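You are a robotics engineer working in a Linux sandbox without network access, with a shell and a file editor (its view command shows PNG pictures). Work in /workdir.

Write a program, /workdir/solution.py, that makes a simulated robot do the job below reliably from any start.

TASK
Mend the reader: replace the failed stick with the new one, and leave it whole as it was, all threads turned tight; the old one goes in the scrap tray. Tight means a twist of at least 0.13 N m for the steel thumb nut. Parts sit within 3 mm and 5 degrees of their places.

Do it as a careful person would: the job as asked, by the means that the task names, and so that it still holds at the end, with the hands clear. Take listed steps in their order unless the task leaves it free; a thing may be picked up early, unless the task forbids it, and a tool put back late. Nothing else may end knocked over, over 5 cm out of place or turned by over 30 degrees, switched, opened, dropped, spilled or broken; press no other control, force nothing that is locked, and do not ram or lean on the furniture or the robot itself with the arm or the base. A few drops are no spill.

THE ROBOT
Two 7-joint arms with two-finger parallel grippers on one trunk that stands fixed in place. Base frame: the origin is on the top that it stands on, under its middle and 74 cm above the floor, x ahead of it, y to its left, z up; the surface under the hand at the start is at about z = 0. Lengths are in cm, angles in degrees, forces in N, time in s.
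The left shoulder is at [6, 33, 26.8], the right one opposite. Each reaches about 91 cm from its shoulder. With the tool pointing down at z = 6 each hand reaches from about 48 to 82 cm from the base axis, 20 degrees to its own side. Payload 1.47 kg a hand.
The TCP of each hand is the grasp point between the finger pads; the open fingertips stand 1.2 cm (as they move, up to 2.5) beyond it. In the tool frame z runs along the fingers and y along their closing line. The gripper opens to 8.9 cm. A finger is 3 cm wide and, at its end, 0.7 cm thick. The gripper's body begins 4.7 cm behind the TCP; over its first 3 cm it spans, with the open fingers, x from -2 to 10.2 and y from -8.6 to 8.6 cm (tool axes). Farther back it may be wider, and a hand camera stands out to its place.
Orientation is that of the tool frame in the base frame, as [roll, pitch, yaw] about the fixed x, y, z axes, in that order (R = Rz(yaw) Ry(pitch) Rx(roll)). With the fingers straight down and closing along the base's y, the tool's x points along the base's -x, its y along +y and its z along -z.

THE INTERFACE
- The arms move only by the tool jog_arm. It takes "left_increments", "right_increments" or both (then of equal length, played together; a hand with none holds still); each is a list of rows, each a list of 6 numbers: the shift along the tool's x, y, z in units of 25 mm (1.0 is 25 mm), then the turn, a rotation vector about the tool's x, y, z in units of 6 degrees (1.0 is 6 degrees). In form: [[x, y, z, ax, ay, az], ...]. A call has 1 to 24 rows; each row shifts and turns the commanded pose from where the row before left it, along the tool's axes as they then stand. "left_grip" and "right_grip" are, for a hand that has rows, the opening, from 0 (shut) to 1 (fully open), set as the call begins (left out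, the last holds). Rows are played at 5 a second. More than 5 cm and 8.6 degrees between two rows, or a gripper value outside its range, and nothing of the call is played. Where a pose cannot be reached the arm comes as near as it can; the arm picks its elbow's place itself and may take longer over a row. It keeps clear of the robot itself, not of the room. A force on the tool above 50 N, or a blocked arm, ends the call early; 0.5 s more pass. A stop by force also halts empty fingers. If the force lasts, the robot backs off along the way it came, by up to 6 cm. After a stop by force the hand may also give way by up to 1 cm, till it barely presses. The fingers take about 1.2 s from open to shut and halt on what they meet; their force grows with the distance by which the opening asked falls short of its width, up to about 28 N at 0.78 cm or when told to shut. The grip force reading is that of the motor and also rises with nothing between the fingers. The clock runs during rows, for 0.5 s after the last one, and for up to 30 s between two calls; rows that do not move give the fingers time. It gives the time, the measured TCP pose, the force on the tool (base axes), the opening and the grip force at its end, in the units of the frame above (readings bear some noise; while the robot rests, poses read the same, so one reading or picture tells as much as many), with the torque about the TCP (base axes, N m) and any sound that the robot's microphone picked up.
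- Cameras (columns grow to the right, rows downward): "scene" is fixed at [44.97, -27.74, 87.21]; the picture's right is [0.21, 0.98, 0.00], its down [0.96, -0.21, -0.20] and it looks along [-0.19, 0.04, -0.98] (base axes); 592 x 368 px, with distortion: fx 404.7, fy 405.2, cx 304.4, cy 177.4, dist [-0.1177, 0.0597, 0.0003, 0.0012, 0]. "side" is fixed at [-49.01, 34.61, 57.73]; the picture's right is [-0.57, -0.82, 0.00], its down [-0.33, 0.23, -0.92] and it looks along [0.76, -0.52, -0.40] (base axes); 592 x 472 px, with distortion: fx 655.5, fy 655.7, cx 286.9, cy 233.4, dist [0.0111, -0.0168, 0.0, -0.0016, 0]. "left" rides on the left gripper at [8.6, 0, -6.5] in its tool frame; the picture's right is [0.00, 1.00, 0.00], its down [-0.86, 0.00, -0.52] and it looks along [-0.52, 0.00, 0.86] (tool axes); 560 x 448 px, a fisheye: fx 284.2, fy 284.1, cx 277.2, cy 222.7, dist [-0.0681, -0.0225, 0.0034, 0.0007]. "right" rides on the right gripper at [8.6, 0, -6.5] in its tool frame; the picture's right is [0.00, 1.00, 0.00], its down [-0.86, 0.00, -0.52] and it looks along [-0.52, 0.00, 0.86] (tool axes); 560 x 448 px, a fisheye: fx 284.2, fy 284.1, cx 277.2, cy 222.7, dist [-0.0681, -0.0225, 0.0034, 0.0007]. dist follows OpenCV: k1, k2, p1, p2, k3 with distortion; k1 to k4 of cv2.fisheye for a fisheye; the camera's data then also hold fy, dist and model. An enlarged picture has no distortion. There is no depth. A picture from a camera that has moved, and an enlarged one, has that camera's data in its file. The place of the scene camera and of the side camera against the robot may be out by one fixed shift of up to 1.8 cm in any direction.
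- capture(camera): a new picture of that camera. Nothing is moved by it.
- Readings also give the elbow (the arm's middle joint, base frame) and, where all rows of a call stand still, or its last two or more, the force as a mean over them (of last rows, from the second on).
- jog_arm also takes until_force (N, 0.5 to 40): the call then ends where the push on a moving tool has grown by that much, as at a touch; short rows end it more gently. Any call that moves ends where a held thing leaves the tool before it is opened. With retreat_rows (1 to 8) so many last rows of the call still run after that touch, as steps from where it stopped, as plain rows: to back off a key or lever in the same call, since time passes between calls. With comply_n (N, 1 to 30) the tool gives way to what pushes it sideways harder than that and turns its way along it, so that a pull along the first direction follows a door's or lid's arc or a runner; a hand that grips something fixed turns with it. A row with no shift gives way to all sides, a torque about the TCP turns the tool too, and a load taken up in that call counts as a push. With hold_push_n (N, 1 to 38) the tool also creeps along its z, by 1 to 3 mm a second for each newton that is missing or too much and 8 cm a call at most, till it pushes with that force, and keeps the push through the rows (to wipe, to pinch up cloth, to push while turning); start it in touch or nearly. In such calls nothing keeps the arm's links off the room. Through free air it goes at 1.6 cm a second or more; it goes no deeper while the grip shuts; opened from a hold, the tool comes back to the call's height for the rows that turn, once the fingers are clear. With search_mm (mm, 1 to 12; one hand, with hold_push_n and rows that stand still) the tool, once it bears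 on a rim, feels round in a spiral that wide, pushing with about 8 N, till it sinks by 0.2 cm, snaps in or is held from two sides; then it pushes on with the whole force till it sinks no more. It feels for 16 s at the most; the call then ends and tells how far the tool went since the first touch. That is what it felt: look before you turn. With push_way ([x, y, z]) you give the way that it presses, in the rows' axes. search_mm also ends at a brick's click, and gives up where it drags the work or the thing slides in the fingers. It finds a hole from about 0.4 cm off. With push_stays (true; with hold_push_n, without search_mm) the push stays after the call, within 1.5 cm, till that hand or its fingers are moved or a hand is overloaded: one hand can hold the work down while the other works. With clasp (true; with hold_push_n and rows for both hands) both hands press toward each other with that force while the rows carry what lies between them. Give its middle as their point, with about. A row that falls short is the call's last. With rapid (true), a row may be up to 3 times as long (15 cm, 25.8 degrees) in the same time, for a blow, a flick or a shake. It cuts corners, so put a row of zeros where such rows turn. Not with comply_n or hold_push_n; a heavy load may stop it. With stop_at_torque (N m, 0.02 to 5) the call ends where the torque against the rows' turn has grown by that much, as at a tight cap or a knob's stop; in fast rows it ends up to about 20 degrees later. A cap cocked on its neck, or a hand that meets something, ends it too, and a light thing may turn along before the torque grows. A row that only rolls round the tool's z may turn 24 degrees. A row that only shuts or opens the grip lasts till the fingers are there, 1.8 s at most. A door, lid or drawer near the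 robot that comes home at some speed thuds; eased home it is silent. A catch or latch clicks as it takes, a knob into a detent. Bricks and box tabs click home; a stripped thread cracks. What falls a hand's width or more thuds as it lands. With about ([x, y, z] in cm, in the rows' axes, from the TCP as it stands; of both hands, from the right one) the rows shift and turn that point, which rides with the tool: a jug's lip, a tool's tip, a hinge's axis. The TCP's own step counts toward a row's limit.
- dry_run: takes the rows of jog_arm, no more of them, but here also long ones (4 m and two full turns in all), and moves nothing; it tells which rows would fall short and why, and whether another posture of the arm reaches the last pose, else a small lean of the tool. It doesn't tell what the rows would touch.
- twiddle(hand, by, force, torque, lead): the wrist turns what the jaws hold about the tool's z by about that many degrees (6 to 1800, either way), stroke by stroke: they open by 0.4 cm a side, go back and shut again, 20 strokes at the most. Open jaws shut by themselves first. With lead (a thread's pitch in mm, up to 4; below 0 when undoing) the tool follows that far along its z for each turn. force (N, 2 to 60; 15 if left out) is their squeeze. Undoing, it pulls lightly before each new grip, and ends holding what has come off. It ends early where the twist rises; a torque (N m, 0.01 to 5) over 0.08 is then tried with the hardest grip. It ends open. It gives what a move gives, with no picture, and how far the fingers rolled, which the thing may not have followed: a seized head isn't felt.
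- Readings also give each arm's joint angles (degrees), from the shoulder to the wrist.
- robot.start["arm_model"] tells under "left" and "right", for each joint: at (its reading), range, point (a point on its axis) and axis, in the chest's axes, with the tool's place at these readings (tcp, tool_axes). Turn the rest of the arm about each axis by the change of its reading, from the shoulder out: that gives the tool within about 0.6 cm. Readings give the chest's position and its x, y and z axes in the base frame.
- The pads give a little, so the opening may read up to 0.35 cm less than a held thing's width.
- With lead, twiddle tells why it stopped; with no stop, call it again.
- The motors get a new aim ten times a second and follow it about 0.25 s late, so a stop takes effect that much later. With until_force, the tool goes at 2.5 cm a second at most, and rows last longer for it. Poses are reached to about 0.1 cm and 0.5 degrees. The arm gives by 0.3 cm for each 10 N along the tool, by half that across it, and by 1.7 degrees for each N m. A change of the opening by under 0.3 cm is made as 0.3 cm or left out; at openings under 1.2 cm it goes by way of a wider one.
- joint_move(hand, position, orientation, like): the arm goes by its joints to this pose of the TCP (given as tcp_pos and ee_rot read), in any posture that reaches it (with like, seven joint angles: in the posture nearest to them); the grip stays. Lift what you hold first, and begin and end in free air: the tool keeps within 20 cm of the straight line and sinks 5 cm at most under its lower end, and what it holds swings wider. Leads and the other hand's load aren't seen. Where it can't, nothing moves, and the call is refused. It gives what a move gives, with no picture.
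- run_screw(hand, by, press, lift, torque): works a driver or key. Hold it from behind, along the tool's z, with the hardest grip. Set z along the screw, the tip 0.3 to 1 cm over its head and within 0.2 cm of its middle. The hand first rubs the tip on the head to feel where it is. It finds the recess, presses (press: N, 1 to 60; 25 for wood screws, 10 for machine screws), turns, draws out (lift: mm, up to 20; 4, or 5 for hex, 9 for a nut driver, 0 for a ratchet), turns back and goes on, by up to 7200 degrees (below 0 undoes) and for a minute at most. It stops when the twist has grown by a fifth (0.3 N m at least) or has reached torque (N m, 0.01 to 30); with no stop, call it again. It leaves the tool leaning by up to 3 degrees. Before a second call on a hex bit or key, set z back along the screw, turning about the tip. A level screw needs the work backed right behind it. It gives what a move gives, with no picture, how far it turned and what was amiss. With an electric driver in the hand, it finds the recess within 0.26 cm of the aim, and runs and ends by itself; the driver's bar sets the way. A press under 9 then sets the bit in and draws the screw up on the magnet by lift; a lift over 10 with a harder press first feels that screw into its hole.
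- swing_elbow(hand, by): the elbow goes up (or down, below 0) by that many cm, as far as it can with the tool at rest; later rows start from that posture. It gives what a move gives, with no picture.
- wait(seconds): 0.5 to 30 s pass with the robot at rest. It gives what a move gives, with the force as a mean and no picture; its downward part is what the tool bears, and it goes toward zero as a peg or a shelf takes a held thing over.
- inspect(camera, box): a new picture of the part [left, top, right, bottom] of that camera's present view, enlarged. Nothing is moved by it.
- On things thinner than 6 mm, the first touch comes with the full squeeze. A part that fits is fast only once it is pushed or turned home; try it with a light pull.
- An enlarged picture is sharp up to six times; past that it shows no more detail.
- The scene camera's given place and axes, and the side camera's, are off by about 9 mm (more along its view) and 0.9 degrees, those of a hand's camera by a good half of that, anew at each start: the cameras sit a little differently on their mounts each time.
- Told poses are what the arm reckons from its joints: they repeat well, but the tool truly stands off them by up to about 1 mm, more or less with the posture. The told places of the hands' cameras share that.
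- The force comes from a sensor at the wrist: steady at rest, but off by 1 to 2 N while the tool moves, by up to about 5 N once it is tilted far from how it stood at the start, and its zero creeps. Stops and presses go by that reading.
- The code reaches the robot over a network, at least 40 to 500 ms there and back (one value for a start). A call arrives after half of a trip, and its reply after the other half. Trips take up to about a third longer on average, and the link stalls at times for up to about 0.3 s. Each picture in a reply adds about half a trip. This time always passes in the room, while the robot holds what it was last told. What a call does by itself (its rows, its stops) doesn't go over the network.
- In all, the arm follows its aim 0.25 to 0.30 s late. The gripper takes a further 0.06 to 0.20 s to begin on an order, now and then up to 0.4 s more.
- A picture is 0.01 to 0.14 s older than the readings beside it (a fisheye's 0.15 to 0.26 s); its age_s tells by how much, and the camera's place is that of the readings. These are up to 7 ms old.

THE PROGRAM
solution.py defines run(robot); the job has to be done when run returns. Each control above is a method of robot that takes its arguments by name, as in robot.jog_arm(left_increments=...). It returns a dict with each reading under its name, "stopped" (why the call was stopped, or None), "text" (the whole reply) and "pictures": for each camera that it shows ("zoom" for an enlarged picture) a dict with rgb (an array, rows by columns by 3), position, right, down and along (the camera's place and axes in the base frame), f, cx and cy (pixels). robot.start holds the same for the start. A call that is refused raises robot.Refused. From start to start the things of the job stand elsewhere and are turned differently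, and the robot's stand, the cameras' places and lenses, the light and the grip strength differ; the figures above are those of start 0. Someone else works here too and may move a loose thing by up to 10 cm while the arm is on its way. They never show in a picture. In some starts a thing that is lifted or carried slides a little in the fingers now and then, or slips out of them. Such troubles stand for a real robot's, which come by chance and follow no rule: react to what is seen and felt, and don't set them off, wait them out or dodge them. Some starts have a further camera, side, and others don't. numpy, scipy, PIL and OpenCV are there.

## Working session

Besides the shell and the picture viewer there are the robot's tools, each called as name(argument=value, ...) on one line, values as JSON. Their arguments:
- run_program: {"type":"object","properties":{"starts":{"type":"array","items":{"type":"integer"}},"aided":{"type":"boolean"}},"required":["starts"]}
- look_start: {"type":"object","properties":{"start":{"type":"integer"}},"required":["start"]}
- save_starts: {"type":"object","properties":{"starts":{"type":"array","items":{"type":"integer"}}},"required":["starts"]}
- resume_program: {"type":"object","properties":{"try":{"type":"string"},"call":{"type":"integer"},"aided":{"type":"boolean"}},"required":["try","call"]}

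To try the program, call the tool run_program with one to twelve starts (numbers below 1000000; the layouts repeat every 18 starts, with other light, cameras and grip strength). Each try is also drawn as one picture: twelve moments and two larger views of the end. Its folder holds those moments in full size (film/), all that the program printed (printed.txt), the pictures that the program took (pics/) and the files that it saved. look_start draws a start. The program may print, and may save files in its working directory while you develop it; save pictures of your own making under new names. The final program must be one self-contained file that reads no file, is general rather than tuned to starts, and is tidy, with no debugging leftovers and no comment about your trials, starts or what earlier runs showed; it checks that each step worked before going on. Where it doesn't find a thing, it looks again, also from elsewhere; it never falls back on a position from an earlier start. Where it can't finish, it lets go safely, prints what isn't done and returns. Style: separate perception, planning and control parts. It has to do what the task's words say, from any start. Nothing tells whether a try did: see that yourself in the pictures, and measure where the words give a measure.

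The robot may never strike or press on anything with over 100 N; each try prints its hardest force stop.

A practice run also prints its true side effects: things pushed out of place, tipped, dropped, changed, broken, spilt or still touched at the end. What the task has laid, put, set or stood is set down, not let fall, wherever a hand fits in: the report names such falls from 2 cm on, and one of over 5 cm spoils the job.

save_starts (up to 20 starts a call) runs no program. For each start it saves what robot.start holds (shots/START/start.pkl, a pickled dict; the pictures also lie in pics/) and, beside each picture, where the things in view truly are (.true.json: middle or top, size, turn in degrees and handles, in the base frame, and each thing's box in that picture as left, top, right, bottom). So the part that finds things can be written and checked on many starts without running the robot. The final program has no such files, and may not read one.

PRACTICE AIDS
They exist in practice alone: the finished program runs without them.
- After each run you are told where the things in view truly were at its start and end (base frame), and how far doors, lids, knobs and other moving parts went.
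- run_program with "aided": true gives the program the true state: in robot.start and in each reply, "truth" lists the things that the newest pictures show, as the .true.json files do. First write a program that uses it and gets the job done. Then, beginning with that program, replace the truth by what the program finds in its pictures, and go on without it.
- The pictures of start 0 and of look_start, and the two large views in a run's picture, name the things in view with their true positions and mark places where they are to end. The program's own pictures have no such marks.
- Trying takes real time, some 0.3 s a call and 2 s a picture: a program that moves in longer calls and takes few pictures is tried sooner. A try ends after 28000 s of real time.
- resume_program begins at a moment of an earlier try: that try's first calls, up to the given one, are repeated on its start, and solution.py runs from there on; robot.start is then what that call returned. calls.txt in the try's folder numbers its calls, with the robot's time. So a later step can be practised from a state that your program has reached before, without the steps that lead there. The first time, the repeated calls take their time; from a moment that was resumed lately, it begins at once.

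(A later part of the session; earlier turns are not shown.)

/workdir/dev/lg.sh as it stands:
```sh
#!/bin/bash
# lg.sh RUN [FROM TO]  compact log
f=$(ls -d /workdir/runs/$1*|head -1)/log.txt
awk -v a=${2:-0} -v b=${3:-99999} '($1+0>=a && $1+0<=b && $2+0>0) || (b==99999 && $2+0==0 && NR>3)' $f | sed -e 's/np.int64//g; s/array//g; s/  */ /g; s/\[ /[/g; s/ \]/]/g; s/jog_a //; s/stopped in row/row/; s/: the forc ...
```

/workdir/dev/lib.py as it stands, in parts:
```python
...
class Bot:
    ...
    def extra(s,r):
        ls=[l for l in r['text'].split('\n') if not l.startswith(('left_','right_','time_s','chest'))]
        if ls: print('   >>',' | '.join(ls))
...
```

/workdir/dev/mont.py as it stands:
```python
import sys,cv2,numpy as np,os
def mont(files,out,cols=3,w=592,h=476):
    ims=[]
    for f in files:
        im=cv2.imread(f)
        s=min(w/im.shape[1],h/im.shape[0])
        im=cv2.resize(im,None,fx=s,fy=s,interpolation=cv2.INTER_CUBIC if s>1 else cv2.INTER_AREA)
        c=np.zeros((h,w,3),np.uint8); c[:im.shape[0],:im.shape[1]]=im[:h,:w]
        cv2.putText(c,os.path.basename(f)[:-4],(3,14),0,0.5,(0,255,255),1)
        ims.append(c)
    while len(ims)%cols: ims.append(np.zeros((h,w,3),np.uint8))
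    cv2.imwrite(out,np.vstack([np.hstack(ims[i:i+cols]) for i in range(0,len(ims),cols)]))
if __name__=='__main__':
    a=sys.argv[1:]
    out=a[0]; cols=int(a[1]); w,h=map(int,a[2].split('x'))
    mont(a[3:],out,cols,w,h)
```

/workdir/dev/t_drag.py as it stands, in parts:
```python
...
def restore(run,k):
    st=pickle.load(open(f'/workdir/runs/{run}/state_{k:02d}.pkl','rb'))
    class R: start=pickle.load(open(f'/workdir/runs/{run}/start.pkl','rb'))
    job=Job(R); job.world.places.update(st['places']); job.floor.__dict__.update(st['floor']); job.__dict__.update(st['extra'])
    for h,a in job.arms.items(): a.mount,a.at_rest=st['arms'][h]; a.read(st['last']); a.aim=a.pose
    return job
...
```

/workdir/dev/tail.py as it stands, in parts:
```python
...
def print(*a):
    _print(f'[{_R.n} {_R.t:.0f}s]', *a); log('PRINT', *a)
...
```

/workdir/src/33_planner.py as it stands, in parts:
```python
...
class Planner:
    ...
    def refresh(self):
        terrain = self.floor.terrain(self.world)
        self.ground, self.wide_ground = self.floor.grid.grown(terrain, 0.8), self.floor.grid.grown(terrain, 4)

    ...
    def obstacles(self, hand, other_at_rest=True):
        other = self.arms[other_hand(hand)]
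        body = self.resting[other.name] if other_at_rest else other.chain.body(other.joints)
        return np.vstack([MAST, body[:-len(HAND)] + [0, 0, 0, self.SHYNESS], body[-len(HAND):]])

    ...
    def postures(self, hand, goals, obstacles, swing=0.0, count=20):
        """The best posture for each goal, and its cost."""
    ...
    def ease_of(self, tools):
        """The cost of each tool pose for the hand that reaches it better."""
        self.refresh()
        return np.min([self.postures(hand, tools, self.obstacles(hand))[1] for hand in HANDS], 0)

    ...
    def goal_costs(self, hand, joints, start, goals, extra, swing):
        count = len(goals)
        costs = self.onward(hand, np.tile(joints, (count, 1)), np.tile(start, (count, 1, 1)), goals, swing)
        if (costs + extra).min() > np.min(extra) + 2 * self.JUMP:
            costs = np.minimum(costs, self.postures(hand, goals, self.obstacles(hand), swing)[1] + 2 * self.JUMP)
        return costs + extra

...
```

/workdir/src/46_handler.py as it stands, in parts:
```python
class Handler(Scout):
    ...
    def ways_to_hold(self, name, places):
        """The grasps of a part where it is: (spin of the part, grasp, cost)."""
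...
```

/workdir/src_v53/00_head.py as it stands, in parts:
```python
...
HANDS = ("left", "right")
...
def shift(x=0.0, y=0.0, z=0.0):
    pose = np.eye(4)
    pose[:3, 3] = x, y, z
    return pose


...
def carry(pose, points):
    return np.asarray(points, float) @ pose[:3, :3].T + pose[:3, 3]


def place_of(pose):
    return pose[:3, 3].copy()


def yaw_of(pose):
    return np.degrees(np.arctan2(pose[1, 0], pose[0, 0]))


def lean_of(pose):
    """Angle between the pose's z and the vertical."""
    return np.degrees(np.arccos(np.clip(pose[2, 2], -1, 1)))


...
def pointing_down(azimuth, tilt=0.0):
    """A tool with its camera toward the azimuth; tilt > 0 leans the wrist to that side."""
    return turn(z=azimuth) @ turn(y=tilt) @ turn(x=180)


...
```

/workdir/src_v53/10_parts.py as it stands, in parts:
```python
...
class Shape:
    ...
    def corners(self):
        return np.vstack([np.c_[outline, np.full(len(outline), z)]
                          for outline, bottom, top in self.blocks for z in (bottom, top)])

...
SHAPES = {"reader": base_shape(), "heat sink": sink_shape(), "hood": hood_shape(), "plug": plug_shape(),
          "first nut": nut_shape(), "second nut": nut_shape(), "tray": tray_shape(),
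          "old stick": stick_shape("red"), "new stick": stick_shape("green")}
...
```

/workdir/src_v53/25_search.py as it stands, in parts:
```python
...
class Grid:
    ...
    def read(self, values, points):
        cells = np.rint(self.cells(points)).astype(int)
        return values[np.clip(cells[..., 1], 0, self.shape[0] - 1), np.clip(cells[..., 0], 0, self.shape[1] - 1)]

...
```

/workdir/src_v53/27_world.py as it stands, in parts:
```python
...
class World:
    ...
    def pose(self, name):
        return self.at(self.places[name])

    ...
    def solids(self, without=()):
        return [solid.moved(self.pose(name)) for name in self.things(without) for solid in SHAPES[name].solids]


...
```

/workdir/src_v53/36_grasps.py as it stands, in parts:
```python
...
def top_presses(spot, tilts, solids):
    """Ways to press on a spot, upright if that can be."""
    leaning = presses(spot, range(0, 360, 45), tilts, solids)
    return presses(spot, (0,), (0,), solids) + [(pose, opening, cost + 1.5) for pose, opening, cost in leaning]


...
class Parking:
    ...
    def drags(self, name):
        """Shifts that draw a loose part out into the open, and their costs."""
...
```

```bash
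cd /workdir; cat dev/ev.sh; awk '/===== 14/{f=1} f' runs/053_start195/log.txt | cut -c1-230 | head -70
```

```text
#!/bin/bash
# ev.sh RUN [FROM TO] events only
/workdir/dev/lg.sh "$@" | grep -v -E '^ ?[0-9]+ [0-9.]+ ([lr] [0-9]+ \[|wait|ROUTE|APPROACH|CHOOSE_VISIT|COME_DOWN True|CLOSE_ON True|LOCATE True|CONFIRM True|MOVE_PART True|JOIN_IN True|TRAVEL True)' 
 711 1538.7 ===== 14 put the hood on
 711 1538.7 CHOOSE_VISIT ('left', np.int64(4)) cpu 0.3
 712 1541.0   jog_a l 1 [0. 0. 0. 0. 0. 0.] grip=6.2 -> [25.59, -34.96, 9.16] [-180.0, -0.2, -133.4] F [0.0, 0.9, 0.3] T [-0.14, -0.01, 0.03] w 6.05   
 712 1541.0 ROUTE ('left', array([ 41.92, -31.7 ,   8.24]), 'top 9.2 cost 1.4') cpu 0.1
 712 1541.0 APPROACH (array([ 49.,   0.,  12.,  98.,  -0.,  82., -58.]), '1.3') cpu 0.1
 713 1544.1   jog_a l 11 [-12.44 -11.08  -0.75   2.29  17.91 -14.6 ] -> [41.93, -31.67, 8.25] [179.7, -18.0, -118.5] F [0.2, 0.7, 0.9] T [-0.08, -0.01, 0.03] w 5.99 q [ 42  64  31  51 -13  60 -58]  
 713 1544.1 TRAVEL True cpu 0.2
 714 1544.1 RATE hood left 1.00 [ 41.58 -32.32  -0.  ] yaw 61.4 moved [ 0.    0.   -0.    0.    0.   -0.04] 
 714 1544.1 LOCATE True cpu 0.1
 715 1546.5   jog_a l 6 [-0.64 -0.    2.    0.1  -0.05  0.06] force=6 -> [41.92, -31.7, 6.1] [179.6, -18.0, -118.5] F [0.1, 0.8, 0.7] T [-0.09, 0.0, 0.03] w 6.05   
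 716 1548.7   jog_a l 7 [-0.74 -0.    2.27  0.11 -0.    0.03] force=5 -> [41.93, -31.61, 3.78] [-179.9, -18.1, -118.6] F [0.0, 1.1, 0.9] T [-0.13, -0.03, 0.05] w 6.05   
 716 1548.7 COME_DOWN True cpu 0.0
 717 1550.3   jog_a l 1 [0. 0. 0. 0. 0. 0.] grip=3.8 -> [41.93, -31.62, 3.8] [-179.9, -18.1, -118.6] F [0.1, 1.2, 0.9] T [-0.16, -0.01, 0.04] w 4.79   
 717 1550.3 CLOSE_ON True cpu 0.0
 718 1553.1   jog_a l 10 [ 0.66  0.01 -2.13  0.05  0.05  0.  ] force=9 -> [41.98, -31.67, 5.97] [-179.9, -18.1, -118.6] F [0.1, 0.9, 0.1] T [-0.11, 0.0, 0.03] w 4.79   
 718 1553.1 ROUTE ('left', array([ 24.3 , -26.09,   7.82]), 'top 8.7 cost 0.1') cpu 0.1
 718 1553.1 APPROACH (array([ 73.,   0.,   1.,  98.,  -0.,  82., -60.]), '0.0') cpu 0.1
 719 1557.8   jog_a l 18 [ 5.97 17.67  0.01 -4.71 -0.   14.05] -> [24.3, -26.13, 7.83] [179.9, -17.9, -133.0] F [0.0, 0.9, 0.4] T [-0.1, -0.05, 0.04] w 4.79 q [ 35  41  40  99 -13  40 -58]  
 719 1557.8 TRAVEL True cpu 0.2
 720 1557.8 RATE reader left 0.90 [ 25.57 -34.92  -0.01] yaw -132.9 moved [ 0.01 -0.01 -0.01  0.04 -0.04  0.44] 
 720 1557.8 LOCATE True cpu 0.2
 721 1557.8 REFIT hood on left True rating 0.91 moved [ 0.08 -0.02 -0.54 -0.02 -1.86 -0.01] 
 722 1561.3   jog_a l 8 [ 4.72 -6.93  0.84  0.16  1.97 -0.3 ] -> [26.15, -34.31, 8.52] [-179.6, -19.8, -133.0] F [0.1, 0.8, 0.3] T [-0.08, -0.03, 0.04] w 4.79 q [ 45  55  36  73 -14  50 -58]  
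 723 1564.3   jog_a l 11 [-0.28  0.    0.76  0.    0.    0.  ] force=4.5 -> [26.12, -34.28, 7.67] [-179.6, -19.8, -133.0] F [0.3, 0.9, 0.3] T [-0.11, -0.02, 0.04] w 4.79   
 723 1564.3 THREAD_ON True cpu 0.0
 724 1566.9   jog_a l 9 [-0.29  0.    0.81  0.    0.    0.  ] force=7 -> [26.16, -34.26, 6.89] [-179.5, -19.9, -132.9] F [0.0, 1.6, 2.6] T [-0.11, -0.04, 0.11] w 4.79   
 724 1566.9 SLIDE_ON True cpu 0.0
 725 1568.0   jog_a l 1 [0. 0. 0. 0. 0. 0.] grip=6.2 -> [26.18, -34.25, 6.8] [180.0, -19.9, -132.8] F [0.0, 0.7, 0.9] T [-0.07, -0.01, 0.04] w 6.19   
 726 1569.8   jog_a l 5 [ 1.53 -0.02 -4.23  0.    0.    0.  ] -> [26.15, -34.22, 11.37] [180.0, -19.9, -132.8] F [0.2, 0.7, 0.5] T [-0.08, 0.0, 0.03] w 6.19 q [ 45  53  37  71 -13  54 -58]  
 727 1569.8 RATE reader left 0.06 [ 25.41 -35.35  -0.15] yaw -128.8 moved [ 0.42  0.18 -0.15  0.08  0.04  4.19] 
 729 1569.8 RATE reader left 0.33 [ 27.13 -36.51   0.02] yaw -128.6 moved [ 0.12  0.52  0.02  0.11 -0.06 -4.61] 
 730 1569.8 RATE reader left 0.16 [ 25.32 -38.78   0.07] yaw -128.8 moved [-0.06  0.02  0.07  0.04 -0.   -0.8 ] 
 731 1569.8 RATE reader left 0.24 [ 24.55 -34.37   0.03] yaw -129.6 moved [ 0.77  0.07  0.03  0.12  0.02 -1.57] 
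 732 1574.0   jog_a l 2 [ 0.88  0.02 -2.5  -0.12  0.   -0.07] -> [26.16, -34.2, 14.02] [180.0, -19.9, -132.8] F [-0.1, 0.7, 0.4] T [-0.08, -0.03, 0.05] w 6.19   
 734 1574.0 RATE reader left 0.25 [ 27.12 -36.52   0.05] yaw -128.7 moved [ 0.19  0.08  0.05  0.08  0.01 -0.65] 
 735 1574.0 RATE reader left 0.12 [ 25.25 -38.84   0.03] yaw -128.7 moved [-0.25  0.04  0.03  0.06  0.03 -0.65] 
 736 1574.0 RATE reader left 0.11 [ 24.35 -33.93  -0.  ] yaw -142.3 moved [-0.17  0.55 -0.    0.02 -0.01 -2.31] 
 737 1578.0   jog_a l 4 [ 2.71  0.   -7.52 -0.    0.    0.  ] -> [26.18, -34.24, 22.0] [180.0, -19.9, -132.8] F [0.2, 0.7, 0.7] T [-0.07, -0.01, 0.03] w 6.19 q [ 46  48  39  61 -11  68 -57]  
 739 1578.0 RATE reader left 0.13 [ 25.14 -39.03   0.04] yaw -128.7 moved [ 0.15 -0.17  0.04 -0.01  0.01 -0.66] 
 740 1578.0 RATE reader left 0.13 [ 24.15 -33.65   0.  ] yaw -139.3 moved [-0.2   0.21  0.   -0.   -0.01  0.68] 
 741 1578.0 RATE reader left 0.21 [ 27.14 -36.53   0.03] yaw -128.7 moved [ 0.36 -0.13  0.03 -0.07 -0.02 -0.68] 
 742 1582.2   jog_a l 4 [ 2.73 -0.03 -7.52 -0.    0.    0.  ] -> [26.19, -34.23, 29.96] [180.0, -19.9, -132.8] F [0.4, 0.9, 0.6] T [-0.11, 0.01, 0.03] w 6.19 q [ 52  50  38  42 -12  83 -56]  
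 744 1582.2 RATE reader left 0.12 [ 25.04 -39.14   0.04] yaw -128.7 moved [-0.12 -0.14  0.04 -0.05  0.03 -0.66] 
 745 1582.2 RATE reader left 0.12 [ 28.67 -34.59   0.03] yaw -128.7 moved [ 0.06  0.04  0.03 -0.03 -0.02 -4.65] 
 746 1582.2 RATE reader left 0.15 [ 24.   -34.16   0.  ] yaw -125.6 moved [0.58 0.62 0.   0.   0.02 2.39] 
 746 1582.2 ROUTE ('left', array([-39.05,  59.01,  34.  ]), 'top 103.4 cost 117.2') cpu 0.1
 746 1582.2 APPROACH (array([-151.,    0.,    1.,   98.,   -0.,   82.,    0.]), '0.0') cpu 0.1
 746 1582.2 ROUTE ('left', array([ 19.8 , -12.96,  34.  ]), 'top 34.0 cost 0.1') cpu 0.1
 746 1582.2 ROUTE ('left', array([ 26.19, -34.23,  34.  ]), 'top 34.0 cost 50.8') cpu 0.1
 746 1582.2 ROUTE ('left', array([ 19.8 , -12.96,  34.  ]), 'top 34.0 cost 0.1') cpu 0.1
 746 1582.2 ROUTE ('left', array([ 19.8 , -12.96,  34.  ]), 'top 34.0 cost 0.1') cpu 0.1
 746 1582.2 ROUTE ('left', array([ 19.8 , -12.96,  34.  ]), 'top 34.0 cost 0.0') cpu 0.1
 746 1582.2 ROUTE ('left', array([ 19.8 , -12.96,  34.  ]), 'top 34.0 cost 0.2') cpu 0.1
 747 1589.3   jog_a l 14 [-10.25  19.14  -6.07   0.   -19.9    0.  ] -> [19.84, -12.9, 33.97] [179.9, -0.1, -132.7] F [0.2, 1.0, 0.7] T [-0.16, 0.01, 0.03] w 6.19 q [ 31   0  42  98   0  81 -60]  
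 748 1597.3   joint l 1 [0. 0. 0. 0. 0. 0.] -> [-35.6, 57.02, 33.95] [180.0, 0.1, 149.8] F [0.1, 0.8, 0.5] T [-0.13, 0.0, 0.02] w 6.19 q [-140    0  -10   98    0   82    0]  
 748 1597.3 ROUTE ('left', array([-39.05,  59.01,  34.  ]), 'top 34.0 cost 0.0') cpu 0.1
 749 1599.6   jog_a l 7 [ 4.   -0.01 -0.02 -0.    0.03 -0.06] -> [-39.05, 58.96, 34.02] [180.0, 0.0, 149.8] F [0.5, 0.8, 0.4] T [-0.12, 0.06, 0.02] w 6.19   
 749 1599.6 TRAVEL True cpu 0.9
 751 1599.6 RATE reader None 0.18 [46.69  5.17  0.  ] yaw 180.0 moved [-0.22 -0.29  0.   -0.   -0.   -0.04] 
 752 1599.6 RATE reader None 0.12 [ 25.04 -39.16   0.  ] yaw -128.7 moved [-0.06 -0.55  0.   -0.    0.   -4.66] 
 753 1599.6 RATE reader None 0.09 [ 29.06 -34.15   0.  ] yaw -128.7 moved [-0.22 -0.61  0.   -0.   -0.    3.33] 
 753 1599.6 CHOOSE_VISIT ('right', np.int64(0)) cpu 0.1
 753 1599.6 ROUTE ('right', array([ 25.57, -34.92,  27.  ]), 'top 34.0 cost 7.3') cpu 0.1
 753 1599.6 APPROACH (array([ -6., -35.,   0., 130.,   0.,  85.,  -6.]), '0.0') cpu 0.1
 753 1599.6 ROUTE ('right', array([-35.59, -57.  ,  34.  ]), 'top 34.0 cost 0.0') cpu 0.1
 753 1599.6 ROUTE ('right', array([-39.07, -59.01,  34.  ]), 'top 34.0 cost 0.0') cpu 0.1
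 753 1599.6 ROUTE ('right', array([-35.59, -57.  ,  34.  ]), 'top 34.0 cost 0.0') cpu 0.1
 753 1599.6 ROUTE ('right', array([-35.59, -57.  ,  34.  ]), 'top 34.0 cost 0.0') cpu 0.1
 753 1599.6 ROUTE ('right', array([-35.59, -57.  ,  34.  ]), 'top 34.0 cost 0.0') cpu 0.1
 753 1599.6 ROUTE ('right', array([-35.59, -57.  ,  34.  ]), 'top 34.0 cost 0.0') cpu 0.1
```

```bash
cd /workdir && awk '/===== 10/{f=1} f' runs/053_start180/log.txt | cut -c1-230 | head -70
```

```text
 495  907.9 ===== 10 lay the new stick in
 495  907.9 FAIL in choose_visit no hand reaches there
 495  907.9 FAIL in choose_visit no hand reaches there
 495  907.9 FAIL in move_part no hand reaches there
 495  907.9 PRINT Trouble: no hand reaches there; trying another way.
 495  907.9 FAIL in choose_visit no hand reaches there
 495  907.9 FAIL in choose_visit no hand reaches there
 495  907.9 FAIL in move_part no hand reaches there
 495  907.9 PRINT Trouble: no hand reaches there; trying another way.
 495  907.9 FAIL in choose_visit no hand reaches there
 495  907.9 FAIL in drag no hand reaches there
 495  907.9 PRINT Trouble: no hand reaches there; trying another way.
 495  907.9 FAIL in choose_visit no hand reaches there
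 495  907.9 FAIL in drag no hand reaches there
 495  907.9 PRINT Trouble: no hand reaches there; trying another way.
 495  907.9 FAIL in choose_visit no hand reaches there
 495  907.9 FAIL in drag no hand reaches there
 495  907.9 PRINT Trouble: no hand reaches there; trying another way.
 495  907.9 FAIL in choose_visit no hand reaches there
 495  907.9 FAIL in drag no hand reaches there
 495  907.9 PRINT Trouble: no hand reaches there; trying another way.
 495  907.9 FAIL in choose_visit no hand reaches there
 495  907.9 FAIL in drag no hand reaches there
 495  907.9 PRINT Trouble: no hand reaches there; trying another way.
 495  907.9 FAIL in choose_visit no hand reaches there
 495  907.9 FAIL in drag no hand reaches there
 495  907.9 PRINT Trouble: no hand reaches there; trying another way.
 495  907.9 FAIL in choose_visit no hand reaches there
 495  907.9 FAIL in drag no hand reaches there
 495  907.9 PRINT Trouble: no hand reaches there; trying another way.
 495  907.9 FAIL in choose_visit no hand reaches there
 495  907.9 FAIL in drag no hand reaches there
 495  907.9 PRINT Trouble: no hand reaches there; trying another way.
 495  907.9 FAIL in choose_visit no hand reaches there
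 495  907.9 FAIL in drag no hand reaches there
 495  907.9 PRINT Trouble: no hand reaches there; trying another way.
 495  907.9 FAIL in choose_visit no hand reaches there
 495  907.9 FAIL in drag no hand reaches there
 495  907.9 PRINT Trouble: no hand reaches there; trying another way.
 495  907.9 PRINT Trouble: the new stick does not go into its place; beginning the step again.
 496  939.1   jog_a l 2 [-0.01  0.02  0.    0.22  0.15  0.1 ] -> [31.16, -34.76, 7.8] [-179.8, -14.2, -89.3] F [-1.3, 0.7, -0.7] T [-0.13, -0.16, 0.04] w 3.2   
 497  943.2   jog_a l 17 [-0.    0.01 -7.99 -0.    0.   -0.  ] force=8 -> [31.1, -32.8, 15.6] [-179.8, -14.2, -89.3] F [-1.5, 0.1, -0.7] T [-0.04, -0.2, 0.05] w 3.2 q [ 77  42 -14  74  18  53 -31]  
 497  943.2 ===== 10 lay the new stick in
 497  943.2 FAIL in choose_visit no hand reaches there
 497  943.2 FAIL in choose_visit no hand reaches there
 497  943.2 FAIL in move_part no hand reaches there
 497  943.2 PRINT Trouble: no hand reaches there; trying another way.
 497  943.2 FAIL in choose_visit no hand reaches there
 497  943.2 FAIL in choose_visit no hand reaches there
 497  943.2 FAIL in move_part no hand reaches there
 497  943.2 PRINT Trouble: no hand reaches there; trying another way.
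 497  943.2 FAIL in choose_visit no hand reaches there
 497  943.2 FAIL in drag no hand reaches there
 497  943.2 PRINT Trouble: no hand reaches there; trying another way.
 497  943.2 FAIL in choose_visit no hand reaches there
 497  943.2 FAIL in drag no hand reaches there
 497  943.2 PRINT Trouble: no hand reaches there; trying another way.
 497  943.2 FAIL in choose_visit no hand reaches there
 497  943.2 FAIL in drag no hand reaches there
 497  943.2 PRINT Trouble: no hand reaches there; trying another way.
 497  943.2 FAIL in choose_visit no hand reaches there
 497  943.2 FAIL in drag no hand reaches there
 497  943.2 PRINT Trouble: no hand reaches there; trying another way.
 497  943.2 FAIL in choose_visit no hand reaches there
 497  943.2 FAIL in drag no hand reaches there
 497  943.2 PRINT Trouble: no hand reaches there; trying another way.
 497  943.2 FAIL in choose_visit no hand reaches there
 497  943.2 FAIL in drag no hand reaches there
 497  943.2 PRINT Trouble: no hand reaches there; trying another way.
 497  943.2 FAIL in choose_visit no hand reaches there
```

```bash
cd /workdir && r=runs/053_start195; ls $r/pics | awk -F_ '$1>=700 && $1<=740' | grep png | head -20; python3 dev/mont.py dev/m.png 3 600x480 $r/o_0714.jpg $r/o_0720.jpg $r/o_0721.jpg $r/o_0727.jpg $r/o_0729.jpg $r/o_0741.jpg; grep -E "REFIT|RATE (hood|reader)" $r/log.txt | awk '$1>320 && $1<345 || $1>690 && $1<712' | cut -c1-170
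```

```text
706_zoom.png
707_zoom.png
708_zoom.png
718_zoom.png
724_zoom.png
725_zoom.png
732_zoom.png
733_zoom.png
736_zoom.png
 321  657.2 REFIT second nut on None True rating 0.98 moved [-0.02 -0.01 -0.    0.    0.02 -0.  ] 
 324  664.3 RATE reader left 0.95 [ 25.59 -34.9   -0.  ] yaw 46.6 moved [-0.01 -0.01 -0.    0.37 -0.02  0.08] 
 330  677.7 REFIT hood on left True rating 0.98 moved [ 0.01 -0.03 -0.94  0.04 -0.36  0.16] 
 337  689.5 REFIT hood on None True rating 1.00 moved [ 0.05  0.04 -0.    0.04  0.08 -0.07] 
 342  706.9 RATE reader left 0.77 [ 25.6  -34.93   0.03] yaw 46.4 moved [-0.01 -0.02  0.03  0.36 -0.06 -0.16] 
 703 1525.5 RATE reader left 0.91 [ 25.6  -34.94  -0.01] yaw -133.3 moved [-0.    0.01 -0.01 -0.05  0.   -0.06] 
 704 1525.5 REFIT heat sink on left True rating 0.90 moved [ 0.03 -0.01 -0.04 -0.    0.27 -0.  ] 
 710 1538.7 RATE reader left 0.92 [ 25.59 -34.92  -0.03] yaw -133.4 moved [-0.   -0.02 -0.03 -0.02  0.01 -0.08] 
 711 1538.7 REFIT heat sink on reader True rating 0.92 moved [-0.02 -0.01  0.   -0.    0.04 -0.07] 
```

View /workdir/dev/m.png

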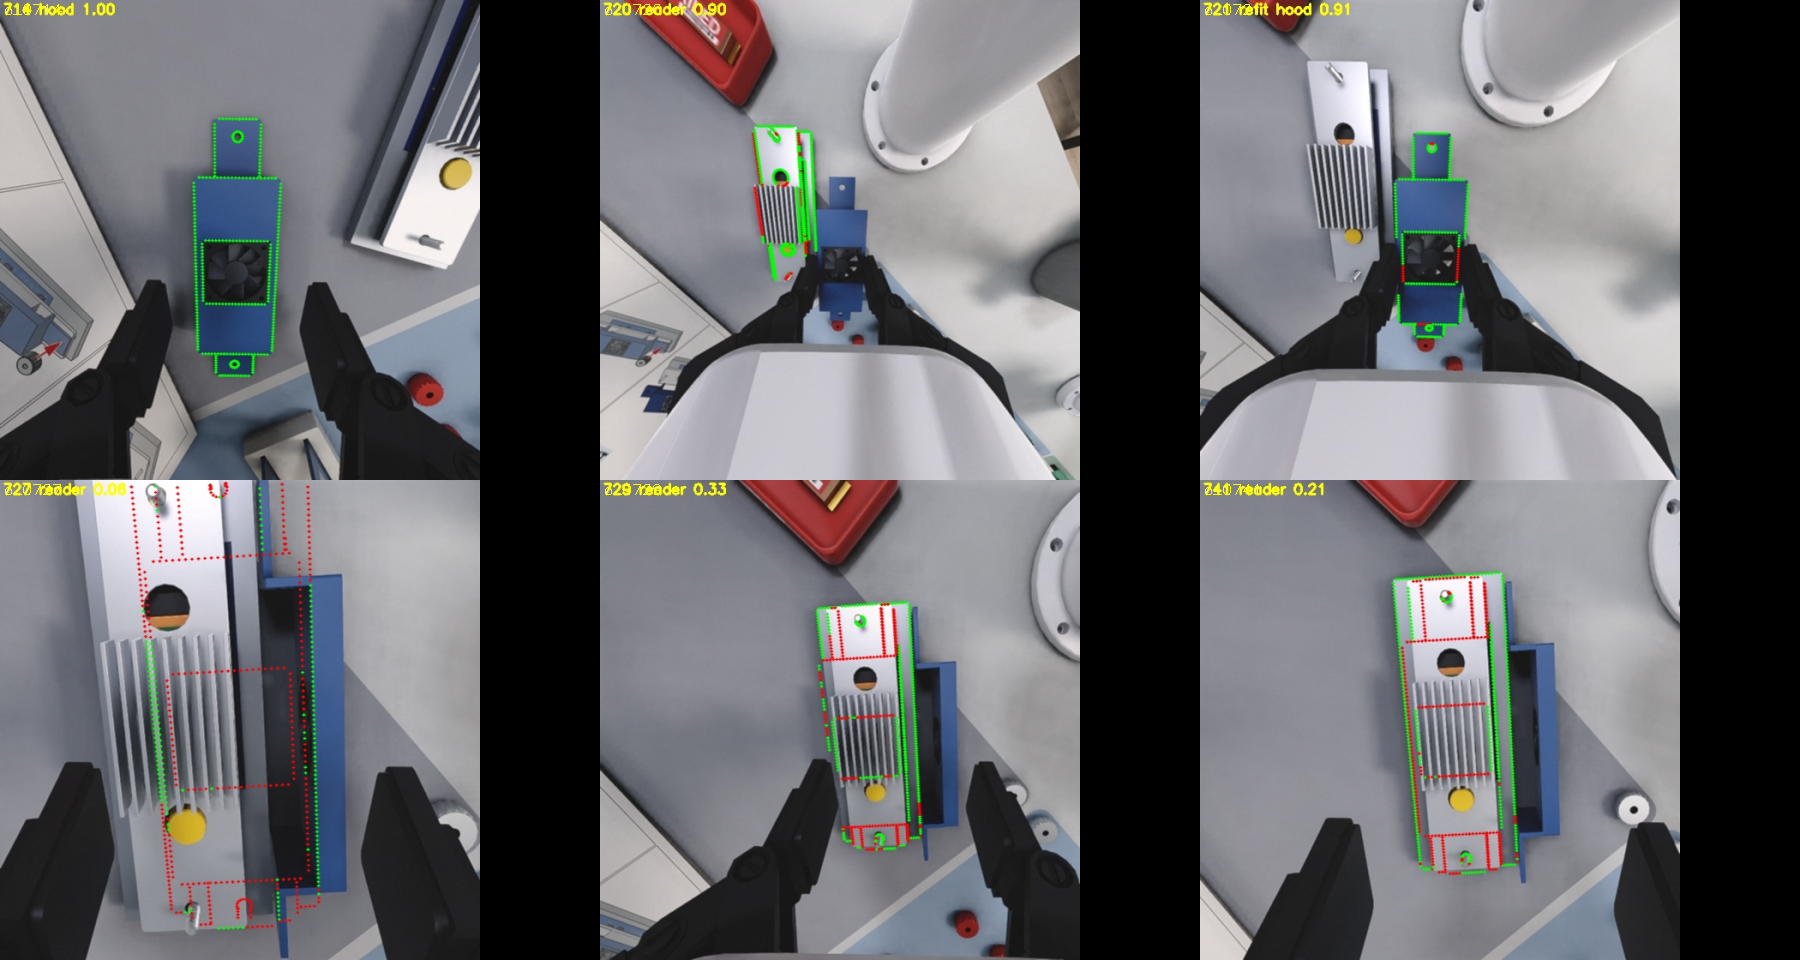

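```bash
cd /workdir && cat > dev/t_180.py <<'EOF'
__name__='x'; exec(open('/workdir/dev/t_drag.py').read())
np.set_printoptions(precision=1,suppress=True,linewidth=200)
import sys
for run in sys.argv[1:]:
    job=restore(run,10); w=job.world; P=job.planner; name='new stick'; pose=w.pose(name); P.refresh()
    print(run,place_of(pose),yaw_of(pose).round(),[(n,place_of(w.pose(n))[:2]) for n in ('first nut','second nut','hood','heat sink')])
    opts=job.ways_to_hold(name,()); tools=np.array([pose@s@g for s,g,_ in opts])
    for h in HANDS:
        j,c=P.postures(h,tools,P.obstacles(h)); k=c.argmin(); print(' grasp',h,c[k].round(1),j[k].round(),lean_of(tools[k]).round())
    top = [*carry(pose, (0, 0, SHAPES[name].face / 2))[:2], carry(pose, SHAPES[name].corners())[:, 2].max()]
    options = top_presses(top, (15, 30), w.solids(without=[name])); tools,_,extra=map(np.array,zip(*options))
    shifts,costs=job.parking.drags(name); c0=costs.copy()
    costs += np.min([P.ease_of(shifts @ shift(*top[:2], 3) @ pointing_down(yaw_of(pose) + azimuth)) for azimuth in (0, 180)], 0)
    print(' drags',[(place_of(shifts[k])[:2].round().tolist(),c0[k].round(1).item(),costs[k].round(1).item()) for k in np.argsort(costs)[:6]])
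    for h in HANDS:
        j,c=P.postures(h,tools,P.obstacles(h)); c=c+extra
        for k in np.argsort(c)[:3]: print(' press',h,c[k].round(1),extra[k].round(1),j[k].round(),lean_of(tools[k]).round(),P.goal_costs(h,j[k],tools[k],shifts@tools[k],costs,0.).min().round(1))
EOF
ls runs | grep -E "start(0|36|72|90|108|144|162|180)$" | tr '\n' ' '; python3 dev/t_180.py 053_start180 051_start144 051_start162; grep -n "def top_presses" -A32 src/36_grasps.py
```

```text
002_start0 035_start0 036_start0 037_start36 038_start72 038_start90 039_start108 049_start108 050_start144 051_start144 051_start162 053_start180 053_start180 [ 17.2 -32.5   0. ] -86.0 [('first nut', array([ 24.9, -23.5])), ('second nut', array([ 45.9, -22.1])), ('hood', array([20.5,  1.9])), ('heat sink', array([33.9,  0.5]))]
 grasp left 40.2 [ 81.  42.  -1.  95.   4.  29. -10.] 166.0
 grasp right 45.5 [ -42.   -3.    3.  169. -156.  -26.   24.] 166.0
 drags [([5.0, 9.0], 10.0, 13.2), ([7.0, 0.0], 10.0, 13.6), ([6.0, 3.0], 10.0, 13.8), ([4.0, 6.0], 10.0, 15.1), ([9.0, -5.0], 10.0, 15.2), ([6.0, -4.0], 10.0, 16.5)]
 press left 10.3 2.0 [67. 44. 10. 92. 36. 35. 90.] 150.0 15.5
 press left 11.3 2.0 [67. 62.  8. 56. 22. 73. 63.] 150.0 15.5
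 press left 14.0 2.0 [71. 44.  4. 92. 42. 36. -4.] 150.0 15.0
 press right 9.7 2.0 [-50. -36.  64. 172.  35.  65. -26.] 150.0 15.8
 press right 10.0 2.0 [ 59. -31. -46. 175. -36.  64.   5.] 150.0 15.6
 press right 10.2 2.0 [ 34. -60. -82. 175. -49.  73.  61.] 150.0 18.3
051_start144 [ 17.1 -32.2   0. ] -87.0 [('first nut', array([ 44.4, -17.5])), ('second nut', array([38.5,  3.4])), ('hood', array([ 20.4, -20.3])), ('heat sink', array([35.4, -4. ]))]
 grasp left 40.1 [ 81.  42.  -1.  96.   5.  29. -11.] 166.0
 grasp right 45.9 [ 58.  -4. -11. 169. 155. -27. 157.] 166.0
 drags [([6.0, -4.0], 0.0, 6.1), ([9.0, -5.0], 9.1, 11.2), ([4.0, 0.0], 9.3, 17.1), ([3.0, -2.0], 9.1, 20.3), ([4.0, -6.0], 9.5, 25.1), ([5.0, -9.0], 8.8, 27.5)]
 press left 6.7 2.0 [71. 43.  4. 93. 42. 36. -5.] 150.0 7.1
 press left 6.9 2.0 [  30.   64.   56.   94.  -35.   33. -137.] 150.0 7.2
 press left 8.3 2.0 [ 63.  63.  15.  57.  16.  72. -25.] 150.0 20.1
 press right 6.3 2.0 [-111.   86.   90.  166.  -64.  103.  -33.] 150.0 7.5
 press right 6.4 2.0 [ 74. -35. -62. 173. -44.  68. -77.] 150.0 7.4
 press right 6.5 2.0 [ 52. -24. -34. 175. -28.  58.  90.] 150.0 7.4
051_start162 [ 17.2 -32.3   0. ] -87.0 [('first nut', array([ 43. , -14.5])), ('second nut', array([ 44.5, -19.1])), ('hood', array([ 14.5, -16.1])), ('heat sink', array([ 44.4, -35.5]))]
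 grasp left 39.7 [ 81.  42.  -1.  95.   5.  29. -10.] 166.0
 grasp right 45.6 [ 58.  -4. -12. 169. 155. -27. 157.] 166.0
 drags [([6.0, 3.0], 0.0, 0.5), ([9.0, 5.0], 1.5, 1.5), ([6.0, -4.0], 0.0, 3.0), ([4.0, 0.0], 0.0, 4.4), ([3.0, 2.0], 0.2, 5.1), ([3.0, -2.0], 0.0, 5.9)]
 press left 5.4 2.0 [71. 44.  4. 93. 42. 36. -5.] 150.0 0.5
 press left 5.5 2.0 [  30.   64.   56.   93.  -35.   34. -137.] 150.0 0.7
 press left 6.9 2.0 [67. 62.  8. 57. 22. 73. 63.] 150.0 0.9
 press right 4.8 2.0 [ 86. -58. -79. 170. -59.  87. -64.] 150.0 0.9
 press right 5.1 2.0 [ 71. -33. -59. 173. -42.  66. 101.] 150.0 1.0
 press right 5.2 2.0 [ 38. -71. -88. 172. -56.  81. -23.] 150.0 2.2
100:def top_presses(spot, tilts, solids):
101-    """Ways to press on a spot, upright if that can be."""
102-    leaning = presses(spot, range(0, 360, 45), tilts, solids)
103-    return presses(spot, (0,), (0,), solids) + [(pose, opening, cost + 1.5) for pose, opening, cost in leaning]
104-
105-
106-def plug_presses():
107-    """Ways to press on the plug's head."""
108-    return top_presses(carry(SEATS["plug"], (0, 0, PLUG_HEIGHT + PLUG_PROUD)), (12,), SHAPES["reader"].solids)
109-
110-
111-def plate_presses():
112-    """Ways to hold the reader down by a corner of its plate, leaning away from the bay."""
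113-    return [press for end, edge in itertools.product((-1, 1), (-1, 1))
114-            for press in presses((8.5 * end, 2.2 * edge, PLATE_TOP),
115-                                 edge * (90 - end * np.array([0, 45, 90])), (10, 20, 30))]
116-
117-
118-class Parking:
119-    """Finds places on the bare table for the parts that come off."""
120-
121-    def __init__(self, arms, world, floor):
122-        self.world, self.floor = world, floor
123-        self.shoulders = np.array([arm.chain.shoulder[:2] for arm in arms.values()])
124-
125-    @staticmethod
126-    def footprint(name):
127-        reach = GRASPS[name].opening / 2 + 1.2
128-        fingers = box_edges(((-1.6, 1.6), (-reach, reach), (0, 0)), 1.5)
129-        corners = SHAPES[name].corners()
130-        body = box_edges([(low, high) for low, high in zip(corners.min(0), corners.max(0) * [1, 1, 0])], 1.5)
131-        return np.unique(np.vstack([fingers, body]), axis=0)
132-
```

View /workdir/runs/053_start180/film.png

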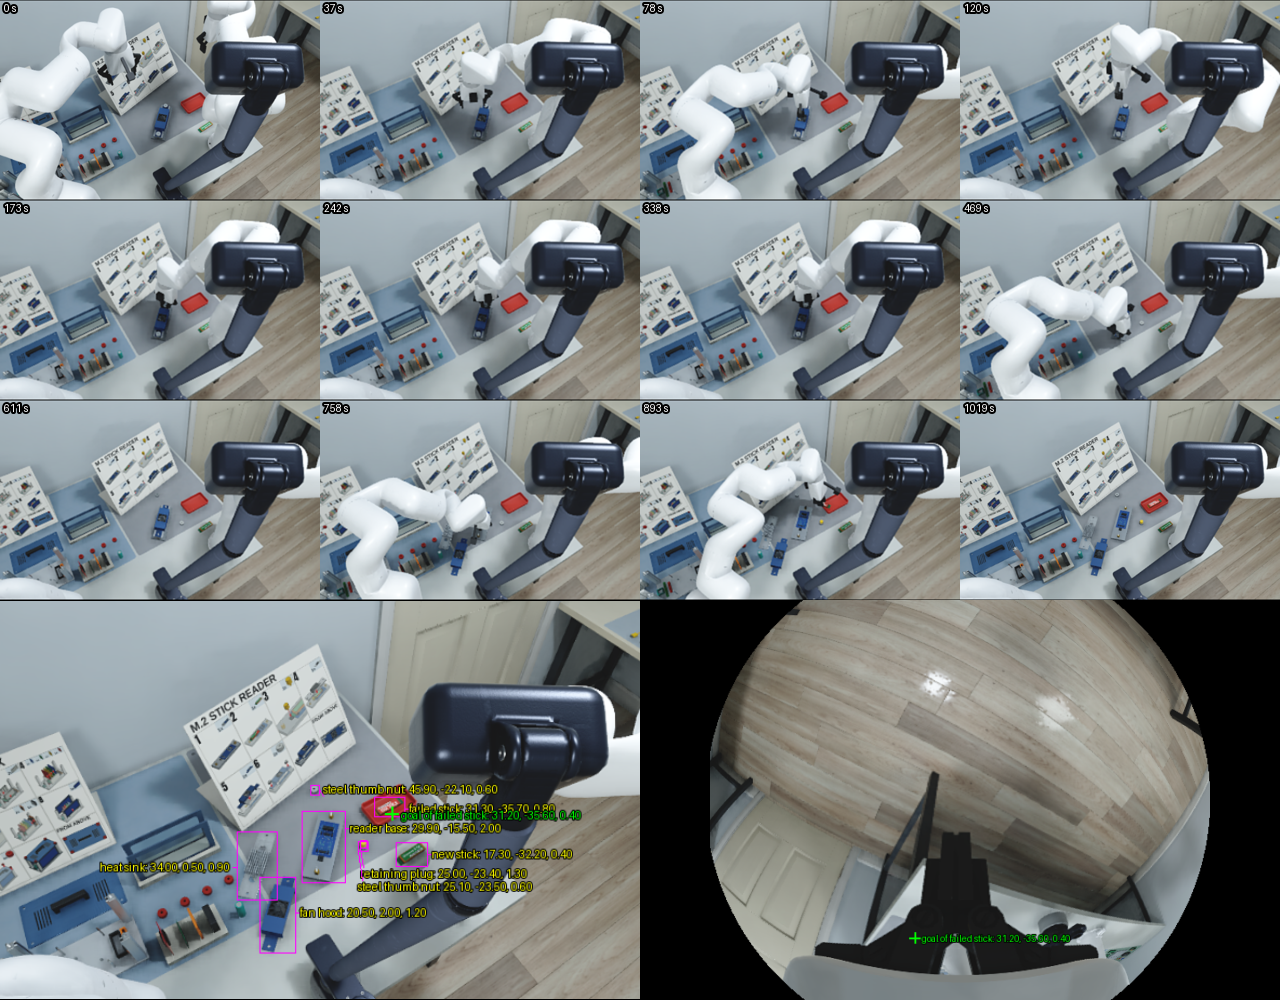

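```bash
cd /workdir && cat src/27_world.py; python3 dev/mont.py dev/m.png 3 640x640 runs/053_start180/floor.png runs/051_start162/floor.png runs/053_start185/floor.png
```

```text
Place = collections.namedtuple("Place", "parent offset cost", defaults=[0.0])    # where a part may be put


class World:
    """Where everything is.  Each thing stands on the table or rides on another thing or a hand."""

    def __init__(self):
        self.places = {}

    def put(self, name, pose, parent=None):
        """Notes a thing's pose, given in its parent's frame if it has one."""
        self.places[name] = parent, pose

    def move(self, name, pose):
        """Notes a thing's pose in the base frame; it keeps its parent."""
        parent = self.parent(name)
        self.put(name, pose if parent is None else inverse(self.pose(parent)) @ pose, parent)

    def at(self, place):
        parent, offset = place[:2]
        return offset if parent is None else self.pose(parent) @ offset

    def pose(self, name):
        return self.at(self.places[name])

    def knows(self, name):
        return name in self.places and (self.parent(name) is None or self.knows(self.parent(name)))

    def parent(self, name):
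        return self.places[name][0]

    def offset(self, name):
        return self.places[name][1]

    def riders(self, name):
        return [rider for rider, (parent, _) in self.places.items() if parent == name]

    def root(self, name):
        parent = self.parent(name)
        return name if parent is None else self.root(parent)

    def things(self, without=()):
        return [name for name in self.places if name in SHAPES and name not in without and self.knows(name)]

    def shape(self, name):
        """A thing's shape together with all that rides on it."""
        whole = copy.deepcopy(SHAPES[name])
        for rider in self.riders(name):
            whole.add(SHAPES[rider], self.offset(rider))
        return whole

    def solids(self, without=()):
        return [solid.moved(self.pose(name)) for name in self.things(without) for solid in SHAPES[name].solids]


class Floor:
    """A map of the table from above: where it is bare and how high the other things may stand."""

    SLOPE, SMALL_THINGS, LOW_THINGS, TALL_THINGS, WALL = 2.6, 5.5, 11.5, 27.0, 100.0
    FAR_SIDE = 41.0     # beyond the reader, from where a wall may stand; from above it looks like the table

    def __init__(self):
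        self.grid = Grid((-12, -85), (80, 60), 0.4)
        self.forget()

    def forget(self):
        self.known = np.zeros(self.grid.shape, bool)
        self.clutter = np.zeros(self.grid.shape, bool)
        self.heights = np.full(self.grid.shape, np.nan, np.float32)

    def update(self, view, world):
        """Takes in what an overhead view shows of the table between the known things."""
        grid = self.grid
        colours, shown = grid.picture(view, 0.0)
        hidden = np.zeros(grid.shape, np.uint8)
        for name in world.things():
            corners = carry(world.pose(name), SHAPES[name].corners())
            cast = view.eye + (corners - view.eye) * view.eye[2] / (view.eye[2] - corners[:, 2:])
            grid.fill(hidden, np.vstack([corners, cast]), 1)
        seen = shown & (grid.grown(hidden, 1.6) == 0)
        near = seen & (np.linalg.norm(grid.points() - place_of(world.pose("reader")), axis=2) < 22)
        if near.sum() < 500:
            return
        marked, bright = self.marks(colours, near)
        filled = grid.closed(marked & seen, 8) & bright & seen      # blank paper between printed marks
        paper = grid.grown(cv2.GaussianBlur(filled.astype(np.float32), (0, 0), 5 / grid.step) > 0.5, 6) > 0
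        closed = grid.closed((marked | filled | paper & bright) & seen, 2.8)
        self.clutter[seen] = closed[seen]
        self.known |= seen
        depth = self.depth(self.clutter)
        sloped = np.minimum(1.5 + self.SLOPE * depth, self.TALL_THINGS)
        boxy = np.where(grid.grown(depth, 3.6) > 2.2, self.LOW_THINGS, sloped)      # high right to the edge
        self.heights[shown] = (self.clutter * np.where(paper, sloped, boxy))[shown]
        self.heights[:, grid.xs > world.pose("reader")[0, 3] + self.FAR_SIDE] = self.WALL

    def marks(self, colours, near):
        """Which cells look like neither table nor mat, and which are bright."""
        logs = np.log(colours + 12)
        warmth, greenness = logs[..., 0] - logs[..., 2], logs[..., 1] - logs[..., [0, 2]].mean(2)
        warmth = warmth - np.percentile(warmth[near], 55)
        greenness = greenness - np.median(greenness[near])
        light = logs.mean(2) - np.percentile(logs.mean(2)[near], 35)
        strokes = cv2.morphologyEx(light.astype(np.float32), cv2.MORPH_BLACKHAT, self.grid.disc(1.2))
        marked = (warmth > 0.2) | (warmth < -0.62) | (np.abs(greenness) > 0.12) | (light < -0.8) | (strokes > 0.17)
        return marked, (light > 0.1) & (np.abs(warmth) < 0.2)

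    def least_known(self, middle):
        """Places about the middle, those first near which the most is unseen."""
        places = Grid(middle - 30, middle + 31, 15).points().reshape(-1, 3)
        distances = np.linalg.norm(places - middle, axis=1)
        unseen = self.grid.read(cv2.blur((~self.known).astype(np.float32), (45, 45)), places)
        return [places[k] for k in np.argsort(distances / 60 - np.sqrt(np.maximum(unseen, 0))) if distances[k] < 35]

    def block(self, points):
        """Notes that something stands under these points."""
        layer = np.zeros(self.grid.shape, np.float32)
        self.grid.fill(layer, points, 1)
        self.clutter |= layer > 0

    def depth(self, mask):
        """How far each cell lies inside the mask."""
        return self.grid.step * cv2.distanceTransform(mask.astype(np.uint8), cv2.DIST_L2, 5)

    def terrain(self, world, without=()):
        """The height of all that stands on the table, or may stand where it is unseen."""
        things = np.zeros_like(self.heights)
        for name in world.things(without):
            if world.root(name) not in HANDS:
                corners, layer = carry(world.pose(name), SHAPES[name].corners()), np.zeros_like(things)
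                self.grid.fill(layer, corners, corners[:, 2].max())
                things = np.maximum(things, layer)
        unseen = np.where(self.depth(things == 0) < 9, self.SMALL_THINGS, self.LOW_THINGS)
        return np.maximum(things, np.where(np.isnan(self.heights), unseen, self.heights))
```

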